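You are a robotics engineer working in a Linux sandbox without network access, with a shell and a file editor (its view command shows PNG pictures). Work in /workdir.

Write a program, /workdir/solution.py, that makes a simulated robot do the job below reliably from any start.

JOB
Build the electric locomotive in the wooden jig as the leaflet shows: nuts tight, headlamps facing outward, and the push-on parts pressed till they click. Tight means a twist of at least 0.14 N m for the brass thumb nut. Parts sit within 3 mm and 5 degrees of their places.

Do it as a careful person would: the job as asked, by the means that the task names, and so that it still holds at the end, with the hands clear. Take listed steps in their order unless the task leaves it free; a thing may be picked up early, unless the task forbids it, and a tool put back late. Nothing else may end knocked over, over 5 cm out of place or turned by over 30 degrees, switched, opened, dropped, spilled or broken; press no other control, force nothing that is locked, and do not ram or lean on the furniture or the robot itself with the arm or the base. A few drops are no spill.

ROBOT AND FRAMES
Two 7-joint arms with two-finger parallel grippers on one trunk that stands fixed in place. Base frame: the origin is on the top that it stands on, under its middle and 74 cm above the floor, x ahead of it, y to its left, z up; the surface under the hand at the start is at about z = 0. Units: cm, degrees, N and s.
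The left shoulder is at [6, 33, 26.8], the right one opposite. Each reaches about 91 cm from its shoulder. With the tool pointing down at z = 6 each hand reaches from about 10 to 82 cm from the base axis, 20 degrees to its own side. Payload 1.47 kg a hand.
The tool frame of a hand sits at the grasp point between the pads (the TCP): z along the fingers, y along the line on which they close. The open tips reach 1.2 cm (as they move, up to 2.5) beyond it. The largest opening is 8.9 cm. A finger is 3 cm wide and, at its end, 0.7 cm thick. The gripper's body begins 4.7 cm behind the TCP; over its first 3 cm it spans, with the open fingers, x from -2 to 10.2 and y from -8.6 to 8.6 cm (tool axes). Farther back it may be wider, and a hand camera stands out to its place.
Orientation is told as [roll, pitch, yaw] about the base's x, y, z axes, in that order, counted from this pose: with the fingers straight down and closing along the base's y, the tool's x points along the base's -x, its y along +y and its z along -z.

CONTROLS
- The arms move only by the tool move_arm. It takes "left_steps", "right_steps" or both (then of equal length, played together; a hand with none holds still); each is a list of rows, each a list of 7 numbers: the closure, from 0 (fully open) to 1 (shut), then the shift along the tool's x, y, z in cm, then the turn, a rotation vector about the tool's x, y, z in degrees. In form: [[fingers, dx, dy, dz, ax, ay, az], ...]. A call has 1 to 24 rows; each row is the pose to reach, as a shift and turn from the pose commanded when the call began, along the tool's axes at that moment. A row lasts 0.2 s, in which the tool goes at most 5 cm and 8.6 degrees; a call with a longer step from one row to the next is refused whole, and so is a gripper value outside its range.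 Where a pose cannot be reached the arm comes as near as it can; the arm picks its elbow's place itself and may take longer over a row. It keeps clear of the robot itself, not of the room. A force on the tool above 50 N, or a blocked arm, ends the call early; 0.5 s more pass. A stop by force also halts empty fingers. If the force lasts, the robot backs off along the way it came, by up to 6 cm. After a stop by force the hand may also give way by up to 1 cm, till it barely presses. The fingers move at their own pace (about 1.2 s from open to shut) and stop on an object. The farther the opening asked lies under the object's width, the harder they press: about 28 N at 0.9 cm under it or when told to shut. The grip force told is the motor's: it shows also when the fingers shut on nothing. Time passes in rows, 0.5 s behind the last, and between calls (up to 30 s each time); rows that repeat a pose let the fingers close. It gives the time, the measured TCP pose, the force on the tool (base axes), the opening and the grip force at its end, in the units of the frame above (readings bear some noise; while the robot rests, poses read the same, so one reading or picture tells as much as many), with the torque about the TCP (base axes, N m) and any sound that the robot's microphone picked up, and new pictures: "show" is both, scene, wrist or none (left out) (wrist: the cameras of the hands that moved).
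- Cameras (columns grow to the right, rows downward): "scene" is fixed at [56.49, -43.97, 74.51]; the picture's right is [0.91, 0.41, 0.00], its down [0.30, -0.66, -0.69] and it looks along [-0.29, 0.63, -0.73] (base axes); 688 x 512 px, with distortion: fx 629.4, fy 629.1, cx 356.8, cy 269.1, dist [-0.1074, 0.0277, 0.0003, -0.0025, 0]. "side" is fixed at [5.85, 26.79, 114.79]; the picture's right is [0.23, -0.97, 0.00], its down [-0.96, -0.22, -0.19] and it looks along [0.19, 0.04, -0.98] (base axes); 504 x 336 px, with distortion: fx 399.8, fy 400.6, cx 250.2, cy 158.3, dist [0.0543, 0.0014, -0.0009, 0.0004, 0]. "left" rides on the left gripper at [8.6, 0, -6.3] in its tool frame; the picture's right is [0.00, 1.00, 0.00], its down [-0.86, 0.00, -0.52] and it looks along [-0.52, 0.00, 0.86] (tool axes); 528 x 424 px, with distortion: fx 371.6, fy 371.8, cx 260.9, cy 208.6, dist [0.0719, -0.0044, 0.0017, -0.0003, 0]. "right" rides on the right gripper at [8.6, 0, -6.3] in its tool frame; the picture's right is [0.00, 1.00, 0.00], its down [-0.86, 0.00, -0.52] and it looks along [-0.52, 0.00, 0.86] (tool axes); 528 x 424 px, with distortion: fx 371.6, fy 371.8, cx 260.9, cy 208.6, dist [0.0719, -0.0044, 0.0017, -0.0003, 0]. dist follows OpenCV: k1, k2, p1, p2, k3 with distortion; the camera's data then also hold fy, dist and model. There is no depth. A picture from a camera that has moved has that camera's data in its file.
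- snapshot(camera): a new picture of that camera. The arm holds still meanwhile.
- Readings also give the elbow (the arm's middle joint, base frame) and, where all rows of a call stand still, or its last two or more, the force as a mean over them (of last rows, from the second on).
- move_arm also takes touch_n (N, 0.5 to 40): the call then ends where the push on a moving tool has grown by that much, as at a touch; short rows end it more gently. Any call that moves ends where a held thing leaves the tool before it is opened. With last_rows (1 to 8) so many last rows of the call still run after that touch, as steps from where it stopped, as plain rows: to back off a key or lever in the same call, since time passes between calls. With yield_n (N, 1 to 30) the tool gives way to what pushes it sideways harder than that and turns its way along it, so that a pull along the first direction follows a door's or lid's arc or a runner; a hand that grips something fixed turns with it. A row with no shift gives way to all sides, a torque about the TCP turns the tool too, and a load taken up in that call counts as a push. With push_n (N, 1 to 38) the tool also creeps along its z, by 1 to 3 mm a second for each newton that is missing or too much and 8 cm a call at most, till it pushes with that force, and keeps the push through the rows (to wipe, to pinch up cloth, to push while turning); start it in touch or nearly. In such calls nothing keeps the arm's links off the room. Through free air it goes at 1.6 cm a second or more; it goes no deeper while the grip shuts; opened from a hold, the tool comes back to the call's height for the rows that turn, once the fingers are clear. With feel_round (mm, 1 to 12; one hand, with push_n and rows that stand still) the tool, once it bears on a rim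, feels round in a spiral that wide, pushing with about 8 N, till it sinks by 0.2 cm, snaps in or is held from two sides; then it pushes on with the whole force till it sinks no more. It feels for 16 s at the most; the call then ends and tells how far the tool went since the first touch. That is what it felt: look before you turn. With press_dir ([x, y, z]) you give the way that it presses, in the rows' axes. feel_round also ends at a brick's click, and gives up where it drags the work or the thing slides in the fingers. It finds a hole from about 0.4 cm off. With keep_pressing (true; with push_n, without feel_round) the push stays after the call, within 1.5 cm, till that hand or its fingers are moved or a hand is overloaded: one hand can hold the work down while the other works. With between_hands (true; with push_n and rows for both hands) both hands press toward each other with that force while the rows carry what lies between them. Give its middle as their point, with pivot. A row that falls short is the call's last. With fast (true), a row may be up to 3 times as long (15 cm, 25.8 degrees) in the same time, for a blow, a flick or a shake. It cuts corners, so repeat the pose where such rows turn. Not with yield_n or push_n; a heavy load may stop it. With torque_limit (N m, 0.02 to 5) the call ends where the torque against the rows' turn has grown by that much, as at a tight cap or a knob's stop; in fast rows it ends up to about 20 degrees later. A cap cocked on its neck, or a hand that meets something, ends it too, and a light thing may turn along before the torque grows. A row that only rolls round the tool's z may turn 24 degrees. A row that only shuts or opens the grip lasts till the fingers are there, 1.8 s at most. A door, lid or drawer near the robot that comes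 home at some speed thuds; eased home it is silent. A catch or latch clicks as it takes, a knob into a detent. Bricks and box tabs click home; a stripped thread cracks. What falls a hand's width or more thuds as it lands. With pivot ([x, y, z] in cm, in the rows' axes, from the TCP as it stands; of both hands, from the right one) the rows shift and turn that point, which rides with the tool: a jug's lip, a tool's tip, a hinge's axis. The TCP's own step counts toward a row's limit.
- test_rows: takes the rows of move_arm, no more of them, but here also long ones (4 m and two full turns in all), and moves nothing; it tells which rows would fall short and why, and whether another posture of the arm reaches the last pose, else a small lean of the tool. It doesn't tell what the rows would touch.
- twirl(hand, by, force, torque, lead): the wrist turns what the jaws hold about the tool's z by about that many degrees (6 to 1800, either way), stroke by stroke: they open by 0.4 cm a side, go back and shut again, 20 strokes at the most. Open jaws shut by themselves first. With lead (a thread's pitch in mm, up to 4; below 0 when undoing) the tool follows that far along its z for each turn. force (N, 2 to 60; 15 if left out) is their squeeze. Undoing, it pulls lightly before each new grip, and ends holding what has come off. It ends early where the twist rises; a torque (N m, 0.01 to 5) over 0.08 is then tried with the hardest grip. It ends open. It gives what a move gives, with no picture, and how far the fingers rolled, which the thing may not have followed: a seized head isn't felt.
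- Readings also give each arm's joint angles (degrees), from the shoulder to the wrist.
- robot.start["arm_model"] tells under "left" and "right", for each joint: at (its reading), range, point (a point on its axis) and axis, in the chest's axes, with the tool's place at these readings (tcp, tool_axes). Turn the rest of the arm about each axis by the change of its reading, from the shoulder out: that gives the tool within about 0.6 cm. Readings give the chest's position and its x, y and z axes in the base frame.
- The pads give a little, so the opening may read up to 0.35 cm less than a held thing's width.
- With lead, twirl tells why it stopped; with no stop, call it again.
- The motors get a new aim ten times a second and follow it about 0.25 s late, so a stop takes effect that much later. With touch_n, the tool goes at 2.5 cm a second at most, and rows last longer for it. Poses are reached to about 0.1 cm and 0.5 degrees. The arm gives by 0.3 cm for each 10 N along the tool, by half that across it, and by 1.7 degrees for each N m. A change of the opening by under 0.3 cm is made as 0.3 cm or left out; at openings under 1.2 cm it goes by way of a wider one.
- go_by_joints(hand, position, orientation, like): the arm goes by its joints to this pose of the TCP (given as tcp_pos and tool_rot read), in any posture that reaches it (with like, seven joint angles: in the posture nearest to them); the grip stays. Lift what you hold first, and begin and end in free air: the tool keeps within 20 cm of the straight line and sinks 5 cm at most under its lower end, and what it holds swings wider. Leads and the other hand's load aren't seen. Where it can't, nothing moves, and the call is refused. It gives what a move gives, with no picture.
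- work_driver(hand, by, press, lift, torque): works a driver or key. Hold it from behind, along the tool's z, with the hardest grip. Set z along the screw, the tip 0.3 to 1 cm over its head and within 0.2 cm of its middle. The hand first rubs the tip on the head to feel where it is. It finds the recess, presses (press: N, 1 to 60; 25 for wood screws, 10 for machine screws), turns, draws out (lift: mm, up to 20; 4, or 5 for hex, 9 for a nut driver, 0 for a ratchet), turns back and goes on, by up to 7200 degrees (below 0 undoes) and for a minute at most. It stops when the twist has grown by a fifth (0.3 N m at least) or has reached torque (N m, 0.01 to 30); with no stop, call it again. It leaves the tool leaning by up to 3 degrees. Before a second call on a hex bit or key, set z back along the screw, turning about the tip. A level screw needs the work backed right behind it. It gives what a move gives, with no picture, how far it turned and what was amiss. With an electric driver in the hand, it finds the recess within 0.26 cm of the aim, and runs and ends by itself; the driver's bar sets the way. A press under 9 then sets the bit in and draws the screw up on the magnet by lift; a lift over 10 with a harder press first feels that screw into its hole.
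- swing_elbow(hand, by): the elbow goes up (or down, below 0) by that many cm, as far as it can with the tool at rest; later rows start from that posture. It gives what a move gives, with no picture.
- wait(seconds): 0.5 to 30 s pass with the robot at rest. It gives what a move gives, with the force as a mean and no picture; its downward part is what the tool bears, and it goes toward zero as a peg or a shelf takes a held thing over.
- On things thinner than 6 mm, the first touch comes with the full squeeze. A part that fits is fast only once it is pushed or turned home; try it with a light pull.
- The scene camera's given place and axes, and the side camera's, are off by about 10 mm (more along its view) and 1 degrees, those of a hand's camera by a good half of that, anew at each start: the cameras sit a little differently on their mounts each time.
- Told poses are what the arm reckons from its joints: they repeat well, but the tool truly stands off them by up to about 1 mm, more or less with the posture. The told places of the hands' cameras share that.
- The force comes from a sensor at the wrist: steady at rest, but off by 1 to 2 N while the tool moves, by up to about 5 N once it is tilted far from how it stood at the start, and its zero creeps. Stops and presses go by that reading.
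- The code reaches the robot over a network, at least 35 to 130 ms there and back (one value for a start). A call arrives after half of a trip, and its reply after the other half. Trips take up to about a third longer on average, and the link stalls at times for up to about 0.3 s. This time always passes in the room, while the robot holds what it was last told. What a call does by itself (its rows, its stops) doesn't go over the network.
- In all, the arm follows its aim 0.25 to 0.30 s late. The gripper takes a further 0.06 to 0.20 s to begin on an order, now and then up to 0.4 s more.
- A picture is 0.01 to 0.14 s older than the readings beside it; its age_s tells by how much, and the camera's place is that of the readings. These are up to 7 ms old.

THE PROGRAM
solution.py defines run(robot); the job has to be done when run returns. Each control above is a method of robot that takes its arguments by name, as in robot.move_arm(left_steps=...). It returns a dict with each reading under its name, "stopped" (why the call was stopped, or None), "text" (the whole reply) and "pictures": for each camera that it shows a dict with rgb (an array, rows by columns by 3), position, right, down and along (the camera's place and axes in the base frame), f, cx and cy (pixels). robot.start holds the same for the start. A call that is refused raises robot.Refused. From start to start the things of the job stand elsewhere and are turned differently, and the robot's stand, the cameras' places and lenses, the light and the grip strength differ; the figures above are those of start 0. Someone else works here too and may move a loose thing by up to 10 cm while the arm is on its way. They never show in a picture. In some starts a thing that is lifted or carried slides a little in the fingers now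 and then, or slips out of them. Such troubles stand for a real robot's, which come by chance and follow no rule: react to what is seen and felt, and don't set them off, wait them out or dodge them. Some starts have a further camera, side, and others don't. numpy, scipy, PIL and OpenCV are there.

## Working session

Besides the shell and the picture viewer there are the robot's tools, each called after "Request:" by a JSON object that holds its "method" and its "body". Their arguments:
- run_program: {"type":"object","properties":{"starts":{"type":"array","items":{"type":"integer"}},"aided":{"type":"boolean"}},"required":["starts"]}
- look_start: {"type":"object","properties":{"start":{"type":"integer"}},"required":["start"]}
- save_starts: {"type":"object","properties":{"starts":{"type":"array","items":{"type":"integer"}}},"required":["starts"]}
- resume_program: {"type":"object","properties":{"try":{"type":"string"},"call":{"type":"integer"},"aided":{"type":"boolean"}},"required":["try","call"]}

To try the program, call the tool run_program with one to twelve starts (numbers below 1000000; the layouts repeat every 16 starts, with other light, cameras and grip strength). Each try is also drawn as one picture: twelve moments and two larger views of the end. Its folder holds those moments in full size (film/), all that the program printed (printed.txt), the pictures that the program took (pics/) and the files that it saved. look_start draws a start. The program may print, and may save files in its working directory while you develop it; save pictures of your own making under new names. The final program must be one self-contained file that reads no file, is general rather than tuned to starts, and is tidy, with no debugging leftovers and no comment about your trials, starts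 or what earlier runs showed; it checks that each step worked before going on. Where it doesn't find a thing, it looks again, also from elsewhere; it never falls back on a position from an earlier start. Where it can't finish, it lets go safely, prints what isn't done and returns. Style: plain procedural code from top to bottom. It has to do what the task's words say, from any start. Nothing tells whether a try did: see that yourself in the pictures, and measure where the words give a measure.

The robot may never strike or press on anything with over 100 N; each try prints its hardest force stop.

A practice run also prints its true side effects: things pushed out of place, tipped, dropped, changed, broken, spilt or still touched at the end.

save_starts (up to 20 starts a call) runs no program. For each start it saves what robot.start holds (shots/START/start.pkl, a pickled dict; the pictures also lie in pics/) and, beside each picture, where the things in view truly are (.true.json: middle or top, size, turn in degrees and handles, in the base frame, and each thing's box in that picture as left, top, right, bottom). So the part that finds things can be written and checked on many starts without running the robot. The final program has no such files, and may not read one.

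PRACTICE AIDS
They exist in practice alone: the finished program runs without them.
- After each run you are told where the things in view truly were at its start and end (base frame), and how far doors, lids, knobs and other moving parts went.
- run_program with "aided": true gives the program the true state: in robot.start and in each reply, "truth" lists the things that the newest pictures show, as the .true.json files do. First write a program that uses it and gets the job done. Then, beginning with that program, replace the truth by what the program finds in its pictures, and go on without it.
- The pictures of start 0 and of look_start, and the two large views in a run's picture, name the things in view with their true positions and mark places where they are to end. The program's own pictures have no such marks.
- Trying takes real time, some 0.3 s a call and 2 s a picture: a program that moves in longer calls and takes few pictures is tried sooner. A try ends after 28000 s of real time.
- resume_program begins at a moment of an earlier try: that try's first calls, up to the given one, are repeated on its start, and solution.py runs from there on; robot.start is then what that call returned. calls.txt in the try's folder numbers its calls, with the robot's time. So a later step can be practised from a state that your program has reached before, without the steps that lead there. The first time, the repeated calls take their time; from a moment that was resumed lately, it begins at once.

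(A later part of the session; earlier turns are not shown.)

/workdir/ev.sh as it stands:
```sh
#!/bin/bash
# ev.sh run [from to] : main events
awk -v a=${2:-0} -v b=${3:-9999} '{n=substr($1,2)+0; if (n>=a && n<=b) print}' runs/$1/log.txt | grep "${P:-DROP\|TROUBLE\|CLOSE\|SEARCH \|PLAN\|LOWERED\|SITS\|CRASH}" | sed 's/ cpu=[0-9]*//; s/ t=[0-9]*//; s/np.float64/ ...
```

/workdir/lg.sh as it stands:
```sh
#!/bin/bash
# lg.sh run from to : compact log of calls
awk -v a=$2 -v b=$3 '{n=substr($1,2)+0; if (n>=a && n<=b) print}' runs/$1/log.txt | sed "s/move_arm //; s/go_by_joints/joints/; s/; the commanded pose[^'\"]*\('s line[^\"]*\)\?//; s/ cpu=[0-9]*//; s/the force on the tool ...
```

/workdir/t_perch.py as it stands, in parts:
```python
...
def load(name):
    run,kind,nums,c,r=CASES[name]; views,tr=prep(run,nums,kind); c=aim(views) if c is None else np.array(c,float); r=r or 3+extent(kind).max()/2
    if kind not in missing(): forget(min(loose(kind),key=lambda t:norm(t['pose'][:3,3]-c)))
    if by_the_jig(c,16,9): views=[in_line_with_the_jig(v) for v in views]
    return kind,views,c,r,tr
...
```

```bash
cd /workdir; cat src/l_handle.py src/n_job.py
```

```text
# ---------------------------------------------------------------- taking a part and putting it down

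# Where a part that has slid in the fingers is looked for: shifts along the tool's x and z, and a turn between the pads.
SLIDES = ((0, 0, 0), (0, 0.35, 0), (0, 0.8, 0), (-0.35, 0, 0), (0, 0.1, 8), (0, 0.1, -8), (0, 0.3, 17), (0, 0.3, -17))
UNSEEN = 0.6  # the match that a held part is given while too little of it shows


def creep(hand, goal, step=0.3, touch=3.0):
    """Moves slowly, no farther than to a touch. Returns whether it got there."""
    glide(hand, goal, step, touch_n=touch)
    return norm(hand_pose(hand)[:3, 3] - goal[:3, 3]) < 0.3


def rise(hand, height):
    if "force" in str(glide(hand, raised(hand_pose(hand), height), step=1.0)["stopped"]):
        raise Trouble(f"the {hand} hand is caught")


def lift_off(height):
    """Lifts the held part gently. One that something holds fast is left where it is."""
    hand, thing = state["held"]["hand"], state["held"]["thing"]
    start = hand_pose(hand)
    if not creep(hand, raised(start, 1.5), 0.15, 3.5):
        creep(hand, start, 0.15)
        let_go(held_pose(), 0.6, 5.0)
        raise Trouble(f"something holds the {thing['kind']} fast")
    rise(hand, height - 1.5)


def nearest_likeness(kind, T, wanted):
    """The pose in which a part looks as it does in T and that is turned most like another."""
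    if kind in ROUND:
        turn = (inv(T) @ wanted)[:2, :2]
        return T @ flat(0, 0, 0, np.degrees(np.arctan2(turn[1, 0] - turn[0, 1], turn.trace())))
    return max(likenesses(kind, T), key=lambda P: (P[:3, :3] * wanted[:3, :3]).sum())


def offset(kind, A, B):
    """How far apart two poses of a part are, in cm and in degrees."""
    return norm(middle(kind, A) - middle(kind, B)), norm(gap(A, nearest_likeness(kind, B, A))[3:])


def relocate(thing, view):
    """Fits a loose part anew near its last place. Returns whether it is there."""
    kind, T = thing["kind"], thing["pose"]
    cover([view], surroundings(thing))
    here = middle(kind, T) * [1, 1, 0]
    rests = [pose(-here) @ T]
    if kind == "lamp" and abs(T[2, 1]) > 0.9:
        rests.append(resting(kind, (-90 * np.sign(T[2, 1]), 0, 0)))
    places = here + lattice(*[(0, -0.7, 0.7)] * 2, [0])
    poses = [T] + [P for rest in rests for P, _ in likely_poses(kind, rest, places, [view])]
    best = max((judged(kind, P, [view]) for P in poses), key=lambda guess: guess["merit"])
    if best["merit"] > 0.22:
        thing["pose"] = nearest_likeness(kind, best["pose"], T)
    return best["merit"] > 0.22


def touch_up(thing, view):
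    """Fits a perched part anew, from where it was seen before. Returns whether it is there."""
    if by_the_jig(thing["pose"][:3, 3], 16, 9):
        sight_assembly([view], assembly()[0])
    change, match = refine(solids_of([thing]), [view], (0.15, 0.15, 0.03, 1, 1, 1), (8, 5, 3, 2, 1.2), surroundings(thing))
    thing["pose"] = change @ thing["pose"]
    return match > 0.2


def viewpoints(hand, thing, grasp):
    """Poses near a grasp from which the camera has a part in full view, the best first."""
    point, near = middle(thing["kind"], thing["pose"]), 16 + 0.5 * extent(thing["kind"]).max()
    tilt = np.degrees(np.arcsin(grasp[2, 0]))
    aimed = [looking_at(hand, point, near + farther, yaw_of(grasp) + turn, max(tilt, least))
             for least in (-5, -15, -25, -45) for turn in (0, 40, -40) for farther in (0, 5, 11)]
    return aimed + [raised(grasp, height) @ flat(0, 0, -back) for back, height in ((5, 3), (2, 4), (0, 7.5), (0, 4))]


def roomy_opening(grasp, width, *but):
    """How far the fingers can open round a part without meeting its neighbours."""
    maps = obstacles(*but)
    openings = np.minimum(width + np.array([1.4, 1.1, 0.8, 0.5]), WIDEST)
    rooms = [min(hand_room(grasp[None], finger_points(opening), maps, -1)[0], 0.5) for opening in openings]
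    return openings[np.argmax(rooms) if max(rooms) > 0 else -1]


def holds(hand, width):
    return state["closure"][hand] == 1 and abs(opening_of(hand) - width) < 0.3


def fit_in_hand(view, kind, grip, spread, slides=SLIDES[:1]):
    """Fits a part between the fingers to a picture. Returns its pose in the tool's axes and how well that matches."""
    pads, found = pose((0, 0, tip_depth(view["opening"]) - 0.5)), []
    shown, possible = (len(visible_edges(view, MODELS[kind], view["tool"] @ grip, blockers))
                       for blockers in (solids_of(assembly()), ()))
    if shown <= max(20, 0.7 * possible):
        return grip, UNSEEN
    for x, z, turn in slides:
        slid = bool(x or z or turn)
        guess = view["tool"] @ pads @ pose((x, 0, z), (0, turn, 0)) @ inv(pads) @ grip
        change, match = refine([(kind, guess)], [view], spread, (12, 9) * slid + (7, 4, 2.5, 1.5, 1.2),
                               solids_of(assembly()), 500, view["tool"])
        found.append((nearest_likeness(kind, inv(view["tool"]) @ change @ guess, grip), match - 0.08 * slid))
    return max(found, key=lambda fit: fit[1])


def check_grip():
    """Looks at the held part. Returns the picture and whether the part still sits in the fingers as it was taken."""
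    held = state["held"]
    kind, view, spread = held["thing"]["kind"], look(held["hand"]), (0.2, 0.1, 0.003, 0.2, 2, 1)
    if not holds(held["hand"], held["width"]):
        raise Trouble(f"the {kind} is no longer in the fingers")
    grip, match = fit_in_hand(view, kind, held["grip"], spread)
    if match < 0.75 * held["match"] or offset(kind, grip, held["grip"])[0] > 0.12:
        grip, match = fit_in_hand(view, kind, held["grip"], spread, SLIDES)
    held["grip"] = grip
    covered = silhouette(view, [(kind, view["tool"] @ held["grip"])]) | finger_mask(view)
    view["screened"] = cv2.dilate(covered, np.ones((13, 13), np.uint8))
    shift, turn = offset(kind, held["taken"], held["grip"])
    return view, shift < 0.2 and turn < 3 and match > 0.45 * held["match"]


def squared(kind, grip, width):
    """A part's pose in the tool's axes once the pads have set its faces flat against them and centred it."""
    across = grip[:3, np.abs(grip[1, :3]).argmax()]
    pads = pose((0, 0, tip_depth(width) - 0.5))
    grip = pads @ pose(turn=np.degrees(np.cross(across * np.sign(across[1]), (0, 1, 0)))) @ inv(pads) @ grip
    x, y, z = apply(grip, MODELS[kind]["edge"]).T
    between = y[(np.abs(x) < 1.5) & (np.abs(y) < width / 2 + 0.4) & (z < tip_depth(width))]
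    near, far = between.min(initial=0), between.max(initial=0)
    return flat(0, -(near + far) / 2) @ grip if abs(far - near - width) < 0.12 else grip


def take(hand, thing, width):
    """Shuts the fingers on the part between them, checks that they have it and sees how it sits."""
    set_fingers(hand, 0)
    view, kind = look(hand), thing["kind"]
    expected = squared(kind, inv(view["tool"]) @ thing["pose"], width)
    grip, match = fit_in_hand(view, kind, expected, (0.1, 0.1, 0.003, 0.1, 0.1, 2))
    if not holds(hand, width) or match < 0.22:
        raise Trouble(f"the fingers did not get the {kind} as they should")
    state["held"] = dict(hand=hand, thing=thing, width=width, grip=grip, taken=grip, match=match)


def pinch(hand, thing, width):
    """Shuts the fingers on a part that may turn a little as they meet it."""
    set_fingers(hand, 0)
    if not 0.5 * width < opening_of(hand) < width + 0.6:
        raise Trouble(f"the fingers did not get the {thing['kind']}")
    state["held"] = dict(hand=hand, thing=thing, width=opening_of(hand), grip=inv(hand_pose(hand)) @ thing["pose"])


def pick_up(move):
    """Takes a part as planned. Returns False if a blocked way or a close look calls for a new plan."""
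    hand, thing = move["hand"], move["thing"]
    kind, thing["pose"] = thing["kind"], move["start"]
    park(other(hand))
    if not travel_to_any(hand, viewpoints(hand, thing, thing["pose"] @ move["grip"])):
        state["setbacks"] += [move, move]
        return False
    set_fingers(hand, np.clip(move["width"] + 1.4, 5.0, WIDEST))
    if not (touch_up if thing.get("perched") else relocate)(thing, look(hand)):
        raise Trouble(f"the {kind} is not where it was")
    if norm(gap(move["start"], thing["pose"]) * [1, 1, 1, 0.08, 0.08, 0.08]) > 1.0:
        return False
    grasp = thing["pose"] @ move["grip"]
    set_fingers(hand, roomy_opening(grasp, move["width"], thing))
    travel(hand, raised(grasp, 4.0))
    if move["goal"] is not None and not find_way(hand, raised(move["goal"] @ move["grip"], 7.5), obstacles(thing)):
        state["setbacks"] += [move, move]
        return False
    if not creep(hand, grasp):
        raise Trouble(f"the fingers met something on their way to the {kind}")
    (pinch if move["goal"] is None else take)(hand, thing, move["width"])
    if not thing.get("perched"):
        rise(hand, 2.0)
    elif not thing.get("on_seat"):
        lift_off(2.0)
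    return True


def let_go(place, spare, height):
    held, state["held"] = state["held"], None
    held["thing"]["pose"] = place
    set_fingers(held["hand"], min(opening_of(held["hand"]) + spare, WIDEST))
    rise(held["hand"], height)


def lower_to_table(place, goal):
    held = state["held"]
    creep(held["hand"], raised(goal, -1.0), 0.2, 2.0)
    if held_pose()[2, 3] > place[2, 3] + 1.5:
        raise Trouble(f"something is in the way of the {held['thing']['kind']} on the table")
    let_go(place, roomy_opening(goal, held["width"]) - held["width"], 4.0)


def put_down(place):
    """Stands the held part on the table as planned."""
    held = state["held"]
    travel(held["hand"], raised(place @ inv(held["grip"]), 2.5))
    check_grip()
    goal = place @ inv(held["grip"])
    if goal[2, 2] > -0.4 or norm(gap(hand_pose(held["hand"]), goal)[3:]) > 12:
        goal = pose(place[:3, 3] - held_pose()[:3, 3]) @ hand_pose(held["hand"])
    lower_to_table(place, goal)
    if held["thing"].get("astray"):
        look_closely(held["thing"])


def put_aside():
    """Lets the held part go at a free place on the table, as upright as the grip allows, and sees how it lies."""
    held = state["held"]
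    for place in places_to_let_go(held)[:8]:
        goal = place @ inv(held["grip"])
        if travel_to_any(held["hand"], [raised(goal, 3.0)]):
            lower_to_table(place, goal)
            return look_closely(held["thing"])
    raise Trouble(f"there is no free place for the {held['thing']['kind']}")


# ---------------------------------------------------------------- the job

def begin(robot):
    state.update(robot=robot, reading=robot.start, arms=robot.start["arm_model"], chest=np.array(robot.start["chest position"]),
                 closure=dict.fromkeys(HANDS, 0.0), zoom=dict.fromkeys(HANDS, 1.0), wood={}, things=[], held=None, move=None,
                 clicked=False, setbacks=[], faults=[], walls=(60, 56), leaflet=flat(200, 0), dice=np.random.default_rng(0),
                 parking=dict(left=15, right=-45), clutter=np.zeros(GRID.shape[:2], np.float32))
    state["told mount"] = {hand: inv(hand_pose(hand)) @ told_pose(robot.start["pictures"][hand]) for hand in HANDS}
    state["mount"] = dict(state["told mount"])


def plan_for(thing, direct=True):
    return plan(thing, [seat_pose(thing["kind"], seat) for seat in open_seats(thing["kind"])], direct)


def hemmed_in(thing):
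    """Whether the growing locomotive would make a part near the jig much harder to take than it is now."""
    jig, kinds = state["things"][0]["pose"], list(STEPS)
    if thing.get("roomy") or not by_the_jig(middle(thing["kind"], thing["pose"]), 19, 11):
        return False
    built = [(kind, jig @ seat) for kind in kinds[:kinds.index(thing["kind"]) + 1] for seat in seats_of(kind)]
    later = cost_of_taking(thing, planned=built)
    thing["roomy"] = later < 5
    return not thing["roomy"] and cost_of_taking(thing) + 2 < later


def in_the_way_of(thing):
    """The neighbours that keep the hand from a part, the likeliest first."""
    def distance(known):
        return norm(middle(known["kind"], known["pose"]) - middle(thing["kind"], thing["pose"])) - extent(known["kind"]).max() / 2
    near = sorted((known for known in loose() if known is not thing and distance(known) < 9), key=distance)
    if cost_of_taking(thing, *near) > cost_of_taking(thing) - 2:
        return []
    return sorted(near, key=lambda known: cost_of_taking(thing, known))


def note_arrivals(kind):
    """Counts a part as fitted that lies in its seat and needs no more than that."""
    for thing in loose(kind) if kind not in (*PUSH_ON, "nut") else []:
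        for seat in open_seats(kind):
            shift, turn = offset(kind, seat_pose(kind, seat), thing["pose"])
            if shift < 0.22 and turn < 4:
                thing.update(seat=seat, pose=seat_pose(kind, seat))


def next_move(kind):
    """The next move for a step. Parts that are perched, in the way or soon hard to take are moved first."""
    perched = [thing for thing in loose() if thing.get("perched")]
    if perched:
        return (plan_finish if perched[0].get("on_seat") else plan_pinch)(perched[0])
    asides = [thing for thing in loose() if thing["kind"] != kind and hemmed_in(thing)]
    moves = [plan_for(thing) for thing in loose(kind)]
    if all(move["cost"] == np.inf for move in moves):
        asides += [known for thing in loose(kind) for known in in_the_way_of(thing)]
        moves = [plan_pinch(thing) for thing in loose(kind)]
    best = min(moves, key=lambda move: move["cost"])
    return next((move for move in (plan_for(thing, direct=False) for thing in asides) if move["cost"] < np.inf), best)


def advance(kind):
    if not loose(kind):
        raise Trouble(f"no {kind} is in sight")
    move = state["move"] = next_move(kind)
    if move["cost"] == np.inf:
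        raise Trouble(f"the {move['thing']['kind']} cannot be reached")
    if pick_up(move):
        if move["goal"] is None:
            put_aside()
        else:
            (fit_part if move["seated"] else put_down)(move["goal"])
    state["move"] = None


def come_free():
    """Puts a held part on the table and lifts the hands clear."""
    held = state["held"]
    if held:
        stand_still(held["hand"], 3)
        if holds(held["hand"], held["width"]):
            lift_off(STEPS[held["thing"]["kind"]][3] + 1.0)
            return put_aside()
        held["thing"]["pose"], state["held"] = held_pose(), None
        forget(held["thing"])
    for hand in HANDS:
        if hand_pose(hand)[2, 3] < 20:
            set_fingers(hand, min(opening_of(hand) + 0.6 * (state["closure"][hand] == 1), WIDEST))
            rise(hand, 4.0)


def recover(kind):
    """Clears up after a mishap and looks again: at the part, round its last place, round the jig and all over."""
    move, was_held, places = state["move"], bool(state["held"]), [state["things"][0]["pose"][:3, 3]]
    come_free()
    state["move"] = None
    if move:
        thing, kind = move["thing"], move["thing"]["kind"]
        state["setbacks"] += [move] * ("hand" in move)
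        places.insert(0, thing["pose"][:3, 3])
        if not was_held and any(thing is known for known in loose()):
            look_closely(thing, SURE)
    for least in (SURE, DOUBTFUL):
        for place in places:
            if kind in missing():
                search(kind, place, least)
        if kind in missing():
            update_map(whole_tour(state["dice"].uniform(-6, 6)), work_area(), least)


def do_step(kind):
    """Fits the parts of one step of the leaflet, recovering from a fair number of mishaps."""
    mishaps, upset = 0, False
    for _ in range(50):
        try:
            if upset:
                recover(kind)
            upset = False
            note_arrivals(kind)
            if not open_seats(kind):
                return
            advance(kind)
        except Trouble as trouble:
            mishaps, upset = mishaps + 1, True
            if mishaps > 12:
                raise
            print(f"Trying again, as {trouble}.")
    raise Trouble(f"the {kind} does not get to its seat")


def stand_down():
    """Lets go of anything that is still held, on the table or else just where it is, and parks both arms."""
    try:
        come_free()
    except Trouble:
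        held = state["held"]
        if held:
            creep(held["hand"], raised(hand_pose(held["hand"]), -hand_pose(held["hand"])[2, 3]), 0.5)
            let_go(held_pose(), 1.0, 5.0)
    for hand in HANDS:
        park(hand)


def run(robot):
    begin(robot)
    try:
        first_survey()
        if missing():
            update_map(whole_tour(6), work_area())
        state["foreign"] *= obstacles()[0][..., 0] > 0
        for kind in STEPS:
            do_step(kind)
    except Trouble as trouble:
        print(f"Giving up, as {trouble}.")
    try:
        stand_down()
    except Trouble as trouble:
        state["faults"].append(f"the arms are not parked, as {trouble}")
    faults = [f"a {kind} is not fitted" for kind in STEPS if open_seats(kind)] + state["faults"]
    print("Not done: " + "; ".join(faults) + "." if faults else "The locomotive is built.")
```

```bash
cd /workdir; Q=1 W=330 ./lg.sh 025_start36 895 935; ./ev.sh 025_start36 890 1200 | head -50
```

```text
[896 t=1862] view 144 right pick_up F [-0.4,0.6,-0.2]
[896 t=1862] relocate lamp True 0.57 [ 0.1 -0. 0.02 0. 2.01 0. ]
[897 t=1863] > r (2,[0.62,0,0,0,0,0,0]) tcp [18.3,-20.38,18.47] [0.1,-4.9,-116.6] F [-0.4,0.7,-0.3]  w 3.35 0 q [48,-61,0,167,-2,79,-15] 
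[898 t=1863] TROUBLE joints was refused: it found no way there; nothing moved
[899 t=1864] > r (1,[0.62,-0.44,0.08,2.18,0.39,-5.96,0.16]) tcp [18.04,-20.98,16.31] [-0.2,-11.1,-116.6] F [-0.4,0.5,-0.2]  w 3.35 0 q [48,-53,1,167,-2,77,-15] 
[900 t=1865] > r (1,[0.62,-0.39,0.06,2.16,0.21,-5.62,0.07]) tcp [17.76,-21.68,14.36] [-0.8,-16.6,-116.7] F [-0.1,0.9,-0.3]  w 3.35 0.1 q [47,-46,2,167,-2,76,-14] 
[901 t=1866] > r (1,[0.62,-0.47,-0.03,2.34,-0.51,-5.98,-0.25]) tcp [17.18,-22.68,12.23] [-0.2,-22.6,-116.3] F [-0.1,0.5,-0.5]  w 3.35 0 q [47,-39,3,167,-3,74,-13] 
[902 t=1867] > r (1,[0.62,-0.45,-0.07,2.24,-0.04,-5.81,-0.29]) tcp [16.57,-23.82,10.28] [-0.5,-28.5,-115.9] F [-0.1,0.4,-0.8]  w 3.35 0.1 q [47,-32,4,167,-4,72,-12] 
[903 t=1867] > r (1,[0.62,-0.51,-0.13,2.25,-0.6,-5.72,-0.4]) tcp [15.76,-25.12,8.55] [0.3,-34.1,-115.7] F [0.1,0.4,-0.8]  w 3.35 0.1 q [46,-25,6,168,-6,71,-10] 
[904 t=1868] > r (1,[0.62,-0.54,-0.14,2.34,-0.32,-5.9,-0.84]) tcp [15.17,-26.08,7.4] [-0.2,-38.1,-114.8] F [0.1,0.3,-1.1]  w 3.35 0.1 q [46,-20,6,167,-6,70,-9] 
[905 t=1870] > r (16,[0.62,2.27,-0,3.93,-0.28,-1.9,-0.1]) {'touch_n': 3} tcp [15.14,-26.2,6.92] [0,-38.5,-114.9] F [0.2,0.3,-0.9]  w 3.35 0.1 q [46,-19,6,168,-7,69,-9] 
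[905 t=1870] TROUBLE the fingers met something on their way to the lamp
[906 t=1871] > r (2,[0.62,0,0,0,0,0,0]) tcp [15.14,-26.2,6.92] [-0.1,-38.5,-114.9] F [0.2,0.3,-0.8]  w 3.35 0.1 q [46,-19,6,168,-7,69,-9] 
[907 t=1871] > r (5,[0.62,-2.49,-0.01,-3.13,-0,-0,0]) tcp [15.13,-26.2,7.14] [-0.1,-38.5,-114.9] F [0.2,0.4,-0.9]  w 3.35 0.2 q [46,-19,6,167,-7,69,-9] 
[908 t=1873] > r (2,[0,0,0,0,0,0,0]) tcp [15.13,-26.2,7.13] [-0.1,-38.5,-114.9] F [0.2,0.3,-0.9]  w 8.89 0 q [46,-19,6,167,-7,69,-9] 
[909 t=1875] > joints r tcp [19.58,-24.25,18.24] [-0.2,0.3,-145.6] F [-0.6,0.5,-0.2]  w 8.89 0.1 q [33,-73,0,172,0,81,-2] 
[911 t=1876] view 145 right views_round F [-0.6,0.7,-0.2]
[912 t=1878] > joints r tcp [11.7,-18.71,23.4] [0.1,0.1,-70.5] F [-0.5,0.5,-0.1]  w 8.89 0.1 q [68,-73,0,163,0,90,-42] 
[914 t=1879] view 146 right views_round F [-0.6,0.6,-0.1]
[915 t=1881] > joints r tcp [18.88,-24.61,23.32] [-0.1,0.1,-146] F [-0.5,0.6,-0.2]  w 8.89 0 q [33,-73,0,163,0,90,-1] 
[916 t=1883] > joints r tcp [21.4,-33.49,23.38] [-0.2,-0.4,139.4] F [-0.5,0.6,-0.3]  w 8.89 0.2 q [-2,-73,0,163,0,90,39] 
[918 t=1884] view 147 right views_round F [-0.4,0.6,-0.2]
[918 t=1884] CLOSE lamp True 0.58 rest [ 13.66 -26.96 0.61] up [0. 1. 0.] truth []
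[918 t=1884] PLAN lamp right 26.2 False [ 13.66 -26.96 0.65] [ 38.97 -29.64 0.65] w 2 tilt -40 up 0
[919 t=1900] > joints r tcp [18.23,-20.28,18.47] [0.2,-5.3,-115.6] F [-0.4,0.4,-0.4]  w 8.89 0 q [49,-60,0,166,-2,79,-15] 
[920 t=1902] > r (2,[0.44,0,0,0,0,0,0]) tcp [18.24,-20.29,18.48] [0,-5,-115.7] F [-0.4,0.6,-0.4]  w 4.99 0.1 q [49,-61,-1,167,-2,79,-15] 
[922 t=1903] view 148 right pick_up F [-0.6,0.5,-0.4]
[922 t=1903] relocate lamp True 0.55 [ 0.08 -0. -0.01 0. 0.79 0. ]
[923 t=1905] > r (2,[0.62,0,0,0,0,0,0]) tcp [18.24,-20.3,18.47] [0,-5,-115.7] F [-0.5,0.6,-0.5]  w 3.39 0.1 q [49,-61,-1,167,-2,79,-15] 
[924 t=1905] TROUBLE joints was refused: it found no way there; nothing moved
[925 t=1906] > r (1,[0.62,-0.42,0.09,2.15,0.33,-5.85,0.31]) tcp [18.02,-20.93,16.35] [-0.6,-10.9,-115.9] F [-0.5,0.4,-0.8]  w 3.39 0.1 q [48,-54,0,167,-2,77,-15] 
[926 t=1906] > r (1,[0.62,-0.37,0.06,2.17,-0.15,-5.82,0.22]) tcp [17.73,-21.61,14.3] [-0.1,-16.7,-116.1] F [-0.4,0.3,-0.8]  w 3.39 0.1 q [48,-46,2,167,-3,76,-14] 
[927 t=1907] > r (1,[0.62,-0.49,-0.02,2.27,0.27,-5.88,-0.07]) tcp [17.26,-22.59,12.24] [-0.3,-22.7,-116.1] F [-0.4,0.5,-0.9]  w 3.39 0.2 q [48,-39,2,167,-4,74,-13] 
[928 t=1908] > r (1,[0.62,-0.52,-0.1,2.27,-0.14,-5.71,-0.27]) tcp [16.57,-23.73,10.38] [-0.6,-28.2,-115.5] F [-0.1,0.5,-1]  w 3.39 0.1 q [48,-32,3,167,-5,73,-12] 
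[929 t=1909] > r (1,[0.62,-0.52,-0.08,2.36,-0.49,-6.02,-0.05]) tcp [15.74,-25.14,8.58] [0,-34.2,-115.8] F [-0.1,0.5,-1.1]  w 3.39 0.1 q [47,-25,5,167,-6,71,-10] 
[930 t=1910] > r (1,[0.62,-0.48,-0.1,2.35,-0.56,-5.79,-0.74]) tcp [15.19,-26.16,7.38] [0,-38.1,-114.8] F [0.1,0.5,-1.1]  w 3.39 0 q [47,-20,6,167,-7,70,-9] 
[931 t=1911] > r (16,[0.62,2.32,-0.06,3.86,0.04,-1.89,0.06]) {'touch_n': 3} tcp [15.19,-26.27,6.94] [0,-38.3,-114.8] F [0.1,0.4,-1.2]  w 3.39 0 q [47,-19,6,168,-7,69,-9] 
[931 t=1911] TROUBLE the fingers met something on their way to the lamp
[932 t=1912] > r (2,[0.62,0,0,0,0,0,0]) tcp [15.19,-26.26,6.94] [0,-38.2,-114.8] F [0.1,0.5,-1.2]  w 3.39 0.1 q [47,-19,6,168,-7,69,-9] 
[933 t=1914] > r (5,[0.62,-2.47,0,-3.14,-0,-0,-0]) tcp [15.14,-26.21,10.89] [0,-38.1,-114.8] F [0.2,0.4,-1.4]  w 3.39 0.1 q [30,-30,24,166,1,79,-18] 
[934 t=1916] > r (2,[0,0,0,0,0,0,0]) tcp [15.15,-26.21,10.87] [0.2,-38.5,-115] F [0.3,0.3,-1.2]  w 8.89 0.1 q [30,-29,24,165,1,79,-18] 
[935 t=1918] > joints r tcp [19.52,-24.15,18.22] [-0.1,-0.1,-145.2] F [-0.4,0.5,-0.5]  w 8.89 0.1 q [33,-73,0,172,0,81,-2] 
[898] TROUBLE go_by_joints was refused: it found no way there; nothing moved
[905] TROUBLE the fingers met something on their way to the lamp
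[918] CLOSE lamp True 0.58 rest [13.66 -26.96 0.61] up [0 1. 0] truth []
[918] PLAN lamp right 26.2 False [13.66 -26.96 0.65] [38.97 -29.64 0.65] w 2.0 tilt -40 up 0.0
[924] TROUBLE go_by_joints was refused: it found no way there; nothing moved
[931] TROUBLE the fingers met something on their way to the lamp
[944] CLOSE lamp True 0.61 rest [13.65 -26.97 0.62] up [0 1. -0] truth []
[944] PLAN lamp right 29.2 False [13.65 -26.97 0.65] [38.97 -29.65 0.65] w 2.0 tilt -40 up -0.0
[950] TROUBLE go_by_joints was refused: it found no way there; nothing moved
[957] TROUBLE the fingers met something on their way to the lamp
[970] CLOSE lamp True 0.6 rest [13.66 -26.97 0.61] up [0 1. 0] truth []
[970] PLAN lamp right 32.2 False [13.66 -26.97 0.65] [38.97 -29.64 0.65] w 2.0 tilt -40 up 0.0
[976] TROUBLE go_by_joints was refused: it found no way there; nothing moved
[983] TROUBLE the fingers met something on their way to the lamp
[996] CLOSE lamp True 0.62 rest [13.62 -26.99 0.58] up [0 1. 0] truth []
[996] PLAN lamp right 35.3 False [13.62 -26.99 0.65] [38.96 -29.66 0.65] w 2.0 tilt -40 up 0.0
[1002] TROUBLE go_by_joints was refused: it found no way there; nothing moved
[1009] TROUBLE the fingers met something on their way to the lamp
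[1022] CLOSE lamp True 0.6 rest [13.67 -26.99 0.63] up [0 1. 0] truth []
[1022] PLAN lamp right 38.2 False [13.67 -26.99 0.65] [38.97 -29.65 0.65] w 2.0 tilt -40 up 0.0
[1028] TROUBLE go_by_joints was refused: it found no way there; nothing moved
[1035] TROUBLE the right arm stopped on its way
[1049] CLOSE lamp True 0.6 rest [13.62 -26.98 0.58] up [-0 1. 0] truth []
[1049] PLAN lamp right 41.3 False [13.62 -26.98 0.65] [38.97 -29.65 0.65] w 2.0 tilt -40 up 0.0
[1055] TROUBLE go_by_joints was refused: it found no way there; nothing moved
[1062] TROUBLE the fingers met something on their way to the lamp
[1075] CLOSE lamp True 0.63 rest [13.66 -26.97 0.59] up [0 1. 0] truth []
[1075] PLAN lamp right 44.2 False [13.66 -26.97 0.65] [38.97 -29.64 0.65] w 2.0 tilt -40 up 0.0
[1081] TROUBLE go_by_joints was refused: it found no way there; nothing moved
[1088] TROUBLE the fingers met something on their way to the lamp
[1101] CLOSE lamp True 0.59 rest [13.65 -27. 0.59] up [-0 1. 0] truth []
[1101] PLAN lamp right 47.3 False [13.65 -27. 0.65] [38.96 -29.66 0.65] w 2.0 tilt -40 up 0.0
[1108] TROUBLE go_by_joints was refused: it found no way there; nothing moved
[1115] TROUBLE the fingers met something on their way to the lamp
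[1128] CLOSE lamp True 0.58 rest [13.63 -27.02 0.59] up [0 1. 0] truth []
[1128] PLAN lamp right 50.3 False [13.63 -27.02 0.65] [38.96 -29.66 0.65] w 2.0 tilt -40 up 0.0
[1135] TROUBLE go_by_joints was refused: it found no way there; nothing moved
[1142] TROUBLE the fingers met something on their way to the lamp
[1156] CLOSE lamp True 0.63 rest [13.63 -26.99 0.58] up [-0 1. 0] truth []
[1156] PLAN lamp right 53.2 False [13.63 -26.99 0.65] [38.96 -29.65 0.65] w 2.0 tilt -40 up 0.0
[1162] TROUBLE go_by_joints was refused: it found no way there; nothing moved
[1169] TROUBLE the fingers met something on their way to the lamp
[1182] CLOSE lamp True 0.62 rest [13.64 -26.98 0.59] up [0 1. 0] truth []
[1182] PLAN lamp right 56.2 False [13.64 -26.98 0.65] [38.97 -29.64 0.65] w 2.0 tilt -40 up 0.0
[1188] TROUBLE go_by_joints was refused: it found no way there; nothing moved
[1195] TROUBLE the fingers met something on their way to the lamp
```

```bash
cd /workdir; cat src/z_log.py; python -c "
import pickle
s=pickle.load(open('shots/0/start.pkl','rb'));print(s['arm_model']['right'])"
```

```text
import time as _time, pickle as _pickle, traceback as _tb, os as _os, glob as _glob, sys as _sys, resource as _res
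np.set_printoptions(suppress=True, linewidth=220, precision=2)
def note(*a):
    with open('log.txt', 'a') as f: print(f"[{state.get('calls',0)} t={state['reading']['time_s']:.0f} cpu={_time.process_time():.0f}]", *a, file=f)
def _init(self, *a):
    Exception.__init__(self, *a); note('TROUBLE', *a)
Trouble.__init__ = _init
_command = command
def _logged(name, kw, r):
    h = kw.get('hand') or ('left' if 'left_steps' in kw else 'right' if 'right_steps' in kw else None)
    extra = {k: v for k, v in r.items() if not k.startswith(('left', 'right', 'chest', 'time_s', 'truth', 'text', 'pictures', 'stopped in')) and v is not None}
    if h:
        rows = kw.get(h + '_steps')
        o = {k: v for k, v in kw.items() if k not in ('hand', 'like', 'position', 'orientation', h + '_steps')}
        note('  >', name, h[0], (len(rows), np.round(rows[-1], 2).tolist()) if rows else '', o or '', 'tcp', r[h + '_tcp_pos'], r[h + '_tool_rot'], 'F', r[h + '_ft_force'], 'M', r[h + '_ft_torque'], 'w', r[h + '_opening'], r[h + '_gripper_force'], 'q', np.round(r[h + '_joint angles']).astype(int).tolist(), list(extra.values()) or '')
    elif name == 'wait' and extra: note('  > wait', list(extra.values()))
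    if 'truth' in r: state['truth'] = r['truth']
def command(name, **kw):
    state['calls'] = state.get('calls', 0) + 1
    before = state['reading']
    try: r = _command(name, **kw)
    except Trouble:
        if state['reading'] is not before: _logged(name, kw, state['reading'])
        raise
    _logged(name, kw, r)
    return r
_look = look
def look(hand):
    v = _look(hand); v['number'] = state['views'] = state.get('views', -1) + 1; held = state['held']
    with open('views.pkl', 'ab') as f:
        _pickle.dump({**{k: x for k, x in v.items() if k in ('hand','tool','opening','focal','centre','dist','number')}, 'rgb': cv2.imencode('.png', v['rgb'])[1], 'call': state['calls'], 'mount': dict(state['mount']), 'zoom': dict(state['zoom']), 'told mount': state['told mount'], 'wood': dict(state['wood']), 'q': {h: reading(h, 'joint angles') for h in HANDS}, 'tcp': hand_pose(hand), 'held': held and (held['thing']['kind'], held['grip']),
                      'things': solids_of(on_the_table()), 'built': solids_of(assembly()), 'truth': state.get('truth'), 'leaflet': state.get('leaflet')}, f)
    note('  view', v['number'], hand, _sys._getframe(1).f_code.co_name, 'F', state['reading'][hand + '_ft_force'])
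    return v
_refine = refine
def refine(solids, views, *a, **k):
    change, match = _refine(solids, views, *a, **k); who = _sys._getframe(1).f_code.co_name
    if who in ('sight_assembly', 'sits_well'):
        T = a[4]; note(who.upper() if who == 'sits_well' else who, solids[-1][0] if len(solids) == 1 else 'all', round(match, 2), gap(T, change @ T))
    return change, match
_fit_in_hand = fit_in_hand
def fit_in_hand(view, kind, grip, *a):
    G, match = _fit_in_hand(view, kind, grip, *a); ref = state['held'].get('taken', grip) if state['held'] else grip
    note('grip' if state['held'] else 'took', kind, round(match, 2), middle(kind, G) - middle(kind, ref), gap(inv(ref), inv(G))[3:], 'w', view['opening'])
    return G, match
_relocate = relocate
def relocate(thing, view):
    T = thing['pose']; r = _relocate(thing, view)
    note('relocate', thing['kind'], r, round(judged(thing['kind'], thing['pose'], [view])['merit'], 2), gap(T, thing['pose']))
    return r
_pick_up = pick_up
def pick_up(move):
    G = move['start'] @ move['grip']
    note('PLAN', move['thing']['kind'], move['hand'], round(move['cost'], 1), move.get('seated', 'PINCH'), move['start'][:3, 3], '' if move['goal'] is None else move['goal'][:3, 3], 'w', move['width'], 'tilt', round(np.degrees(np.arcsin(G[2, 0]))), 'up', round(move['start'][2, 2], 2))
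    return _pick_up(move)
_lower = lower_into_seat
def lower_into_seat(hand, home):
    note('home', home[:3, 3], round(yaw_of(home), 1))
    try: return _lower(hand, home)
    finally: note('LOWERED', state['held']['thing']['kind'], hand, gap(home, hand_pose(hand)) * [1, 1, -1, 1, 1, 1])
_update_map = update_map
def update_map(views, where, *a):
    before = list(state['things']); _update_map(views, where, *a)
    note('MAP gone', [t['kind'] for t in before if not any(t is u for u in state['things'])], 'new', [(t['kind'], round(t['merit'], 2), t['pose'][:3, 3].round(1), t['pose'][2, :3].round(1)) for t in state['things'] if not any(t is u for u in before)], 'missing', missing(), 'clutter', int((state['clutter'][where] > 0).sum()))
_look_closely = look_closely
def look_closely(thing, *a):
    r = _look_closely(thing, *a)
    note('CLOSE', thing['kind'], r, round(thing['merit'], 2), 'SEAT' if thing.get('on_seat') else 'perched' if thing.get('perched') else 'rest', thing['pose'][:3, 3].round(2), 'up', thing['pose'][2, :3].round(2), 'truth', [(t['name'][:14], t.get('centre'), t.get('tilt')) for t in state.get('truth') or [] if thing['kind'] in t['name']])
    return r
_search = search
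def search(kind, place, least):
    note('SEARCH', place.round(1), missing(), least); _search(kind, place, least); note('SEARCHED missing', missing(), [(t['kind'], round(t['merit'], 2), t['pose'][:3, 3].round(2)) for t in loose() if t.get('on_seat')])
_touch_up = touch_up
def touch_up(thing, view):
    T = thing['pose']; r = _touch_up(thing, view); note('TOUCH_UP', thing['kind'], r, gap(T, thing['pose'])); return r
_shift = shift_of_assembly
def shift_of_assembly(views):
    change, match = _shift(views); J = assembly()[0]['pose']; note('shift', views[-1]['hand'], round(match, 2), gap(J, change @ J)[[0, 1, 5]]); return change, match
_first_survey = first_survey
def first_survey():
    _first_survey(); note('SURVEY missing', missing(), 'least', [(t['kind'], round(t['merit'], 2)) for t in state['things'][-3:]], 'walls', state['walls'], 'MB', _res.getrusage(0).ru_maxrss >> 10)
def checkpoint(name):
    import gzip
    with gzip.open(f"ck_{state['calls']:04d}_{name}.pkl.gz", 'wb', 1) as f:
        _pickle.dump({k: v for k, v in state.items() if k not in ('robot', 'reading')}, f)
def restore(robot, path):
    import gzip
    state.update(_pickle.load(gzip.open(path)), robot=robot, reading=robot.start)
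_advance = advance
def advance(kind):
    checkpoint(kind)
    return _advance(kind)
_recover = recover
def recover(kind):
    checkpoint('recover')
    return _recover(kind)
_run = run
def run(robot):
    try: _run(robot)
    except Exception: note('CRASH', _tb.format_exc()); print('CRASH', _tb.format_exc()[-300:])
    note('END', state['faults'], 'MB', _res.getrusage(0).ru_maxrss >> 10)
{'at': [46.34, 6.26, 4.25, 97.27, -0.49, 76.46, -129.35], 'range': [[-175.0, 175.0], [-116.0, 118.0], [-175.0, 175.0], [-3.0, 181.0], [-175.0, 175.0], [-95.0, 178.0], [-175.0, 175.0]], 'point': [[6.0, -33.0, 0.0], [6.0, -33.0, 0.0], [8.21, -30.69, 29.13], [11.52, -26.65, 28.56], [33.82, 0.47, 28.09], [33.82, 0.47, 28.09], [38.64, 6.35, 18.39]], 'axis': [[0.0, 0.0, 1.0], [-0.7234, 0.6904, 0.0], [0.0753, 0.0789, 0.994], [-0.7724, 0.6351, 0.0081], [0.6161, 0.7522, -0.2337], [-0.7737, 0.6336, -0.0002], [0.0004, 0.0002, -1.0]], 'slides': [False, False, False, False, False, False, False], 'tcp': [38.64, 6.35, 3.41], 'tool_axes': [[-1.0, -0.0006, -0.0004], [-0.0006, 1.0, 0.0002], [0.0004, 0.0002, -1.0]]}
```

```bash
cd /workdir; ls runs | tr '\n' ' '; ls runs/025_start36 | head -20; ls runs/025_start36/film; cat show.py | head -60
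```

```text
002_start5 003_start5 004_start5 005_start0 005_start1 005_start4 005_start9 006_start5 007_start2 008_start5 009_start5 010_start0 010_start1 010_start2 010_start3 010_start4 010_start5 010_start6 010_start7 011_start10 011_start11 011_start12 011_start13 011_start14 011_start15 011_start8 011_start9 012_start0 012_start12 013_start12 014_start12 015_start12 016_start12 017_start12 018_start12 019_start16 019_start17 019_start18 019_start19 019_start20 019_start21 019_start22 019_start23 020_start0 021_start0 021_start10 021_start12 021_start14 021_start2 021_start9 022_start10 022_start11 022_start12 022_start13 022_start14 022_start15 022_start8 022_start9 023_start8 024_start24 024_start25 024_start26 024_start27 024_start28 024_start29 024_start30 024_start31 025_start32 025_start33 025_start34 025_start35 025_start36 025_start37 025_start38 025_start39 calls.txt
ck_0037_chassis.pkl.gz
ck_0066_wheelset.pkl.gz
ck_0098_wheelset.pkl.gz
ck_0129_motor.pkl.gz
ck_0157_footplate.pkl.gz
ck_0175_recover.pkl.gz
ck_0193_footplate.pkl.gz
ck_0228_disc.pkl.gz
ck_0256_disc.pkl.gz
ck_0273_disc.pkl.gz
ck_0288_recover.pkl.gz
ck_0306_disc.pkl.gz
ck_0337_nut.pkl.gz
ck_0368_nut.pkl.gz
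ck_0385_nut.pkl.gz
ck_0416_board.pkl.gz
ck_0451_speaker.pkl.gz
ck_0487_cab.pkl.gz
ck_0502_recover.pkl.gz
00_0s.png
01_79s.png
02_131s.png
03_189s.png
04_295s.png
05_469s.png
06_813s.png
07_1114s.png
08_1411s.png
09_1647s.png
10_2045s.png
11_2468s.png
exec(open('dev.py').read())
def use(v):
    state.update(mount=v['mount'],zoom=v['zoom'],wood=v['wood']); state['told mount']=v['told mount']
def items_of(v):
    it=list(v['things'])
    if v['held']: it.append((v['held'][0],v['tool']@v['held'][1]))
    return it
if __name__=='__main__':
    V=load_views(sys.argv[1]); V={v['number']:v for v in V}; ims=[]; half=int(os.environ.get('HALF',212)); N=int(os.environ.get('N',480))
    for a in sys.argv[2:]:
        raw=a.endswith('r'); v=V[int(a.rstrip('r'))]; use(v)
        c=(264,212) if half>=212 else project(v,apply(v['tool'],[(0,0,float(os.environ.get('Z',2.5)))]))[0]
        it=[(k,T) for k,T in items_of(v) if inside(v,project(v,apply(T,MODELS[k]['edge']))).any()]
        im=overlay(v,it,N=N,centre=c,half=half,raw=raw); cv2.putText(im,a,(5,20),0,.6,(255,255,0),2); ims.append(im)
    sheet(ims,min(len(ims),int(os.environ.get('COLS',3))))
```

Request:
{"method": "look_start", "body": {"start": 36}}

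```text
time_s: 0.0
left_tcp_pos: [38.89, 4.72, 32.24]
left_tool_rot: [0.0, 0.0, 0.0]
left_ft_force: [0.0, 0.0, 0.0]
left_ft_torque: [0.0, 0.0, 0.0]
left_opening: 8.89
left_gripper_force: 0.1
left_joint angles: [32.5, -8.9, 7.6, 111.0, 1.2, 77.9, -140.3]
left_elbow: [6.1, 32.09, 56.61]
right_tcp_pos: [41.11, -34.1, 28.12]
right_tool_rot: [-0.1, 0.0, 0.1]
right_ft_force: [0.0, 0.0, 0.0]
right_ft_torque: [0.0, 0.0, 0.0]
right_opening: 8.89
right_gripper_force: 0.1
right_joint angles: [-54.1, -35.1, 41.4, 131.0, 22.9, 77.8, 156.5]
right_elbow: [0.8, -19.89, 53.01]
chest position: [0.01, -0.01, 26.8]
chest axes: [[1.0, 0.0004, 0.0], [-0.0004, 1.0, 0.0], [0.0, 0.0, 1.0]]
pictures: runs/026_start36/pics/000_scene.png, runs/026_start36/pics/000_right.png, runs/026_start36/pics/000_left.png, runs/026_start36/pics/000_side.png
```

View /workdir/runs/026_start36/pics/000_scene.png

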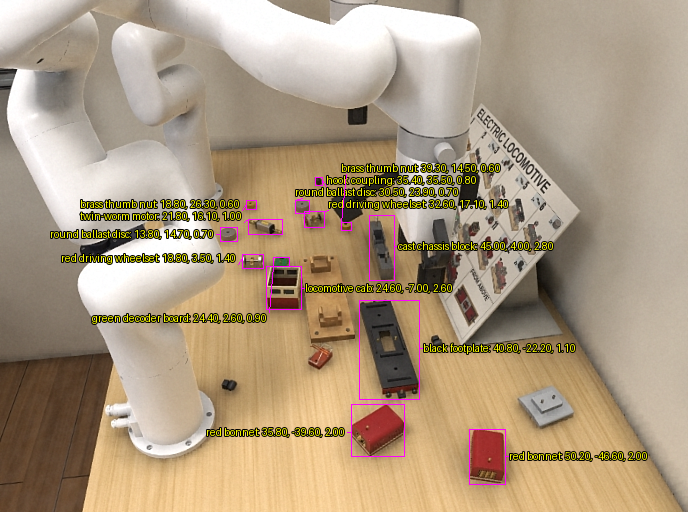

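```bash
cd /workdir; python show.py 025_start36 144r 145r 146r 147r; for r in 005_start4 010_start4 019_start20; do echo $r; tail -3 runs/$r/printed.txt | cut -c1-200; grep "PLAN lamp" runs/$r/log.txt | head -5 | cut -c1-200; done
```

```text
005_start4
right 46.4 [24.63, -32.99, 34.26] [0.0, 9.9, 179.9] [-0.1, -67.7, 0.1, 146.1, 0.1, 91.7, 0.0] None
right 49.3 [26.65, -45.7, 33.69] [-0.2, 15.0, -120.1] [-46.2, -44.4, -0.1, 136.2, 14.3, 92.6, -106.1] None
1798184842.3739164
010_start4
019_start20
Trying again, as the fingers did not get the lamp as they should.
Giving up, as the right arm stopped on its way: None.
Not done: a lamp is not fitted.
[714 t=1416 cpu=146] PLAN lamp right 9.9 False [ 49.38 -21.84   0.63] [ 45.09 -22.91   0.  ] w 1.5 tilt 60 up -0.0
[736 t=1456 cpu=150] PLAN lamp right 0.0 True [ 45.09 -22.91   0.  ] [31.89  0.13  8.86] w 1.2 tilt 0 up 1.0
[771 t=1507 cpu=154] PLAN lamp right 22.4 False [ 13.51 -26.95   0.65] [45.14 -1.12  0.65] w 1.5 tilt -40 up 0.0
[799 t=1544 cpu=159] PLAN lamp right 23.0 False [ 13.65 -26.99   0.65] [ 38.95 -29.67   0.65] w 2.0 tilt -40 up 0.0
[828 t=1580 cpu=163] PLAN lamp right 25.2 False [ 13.64 -26.85   0.65] [ 39.4  -31.03   0.65] w 1.5 tilt -40 up -0.0
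```

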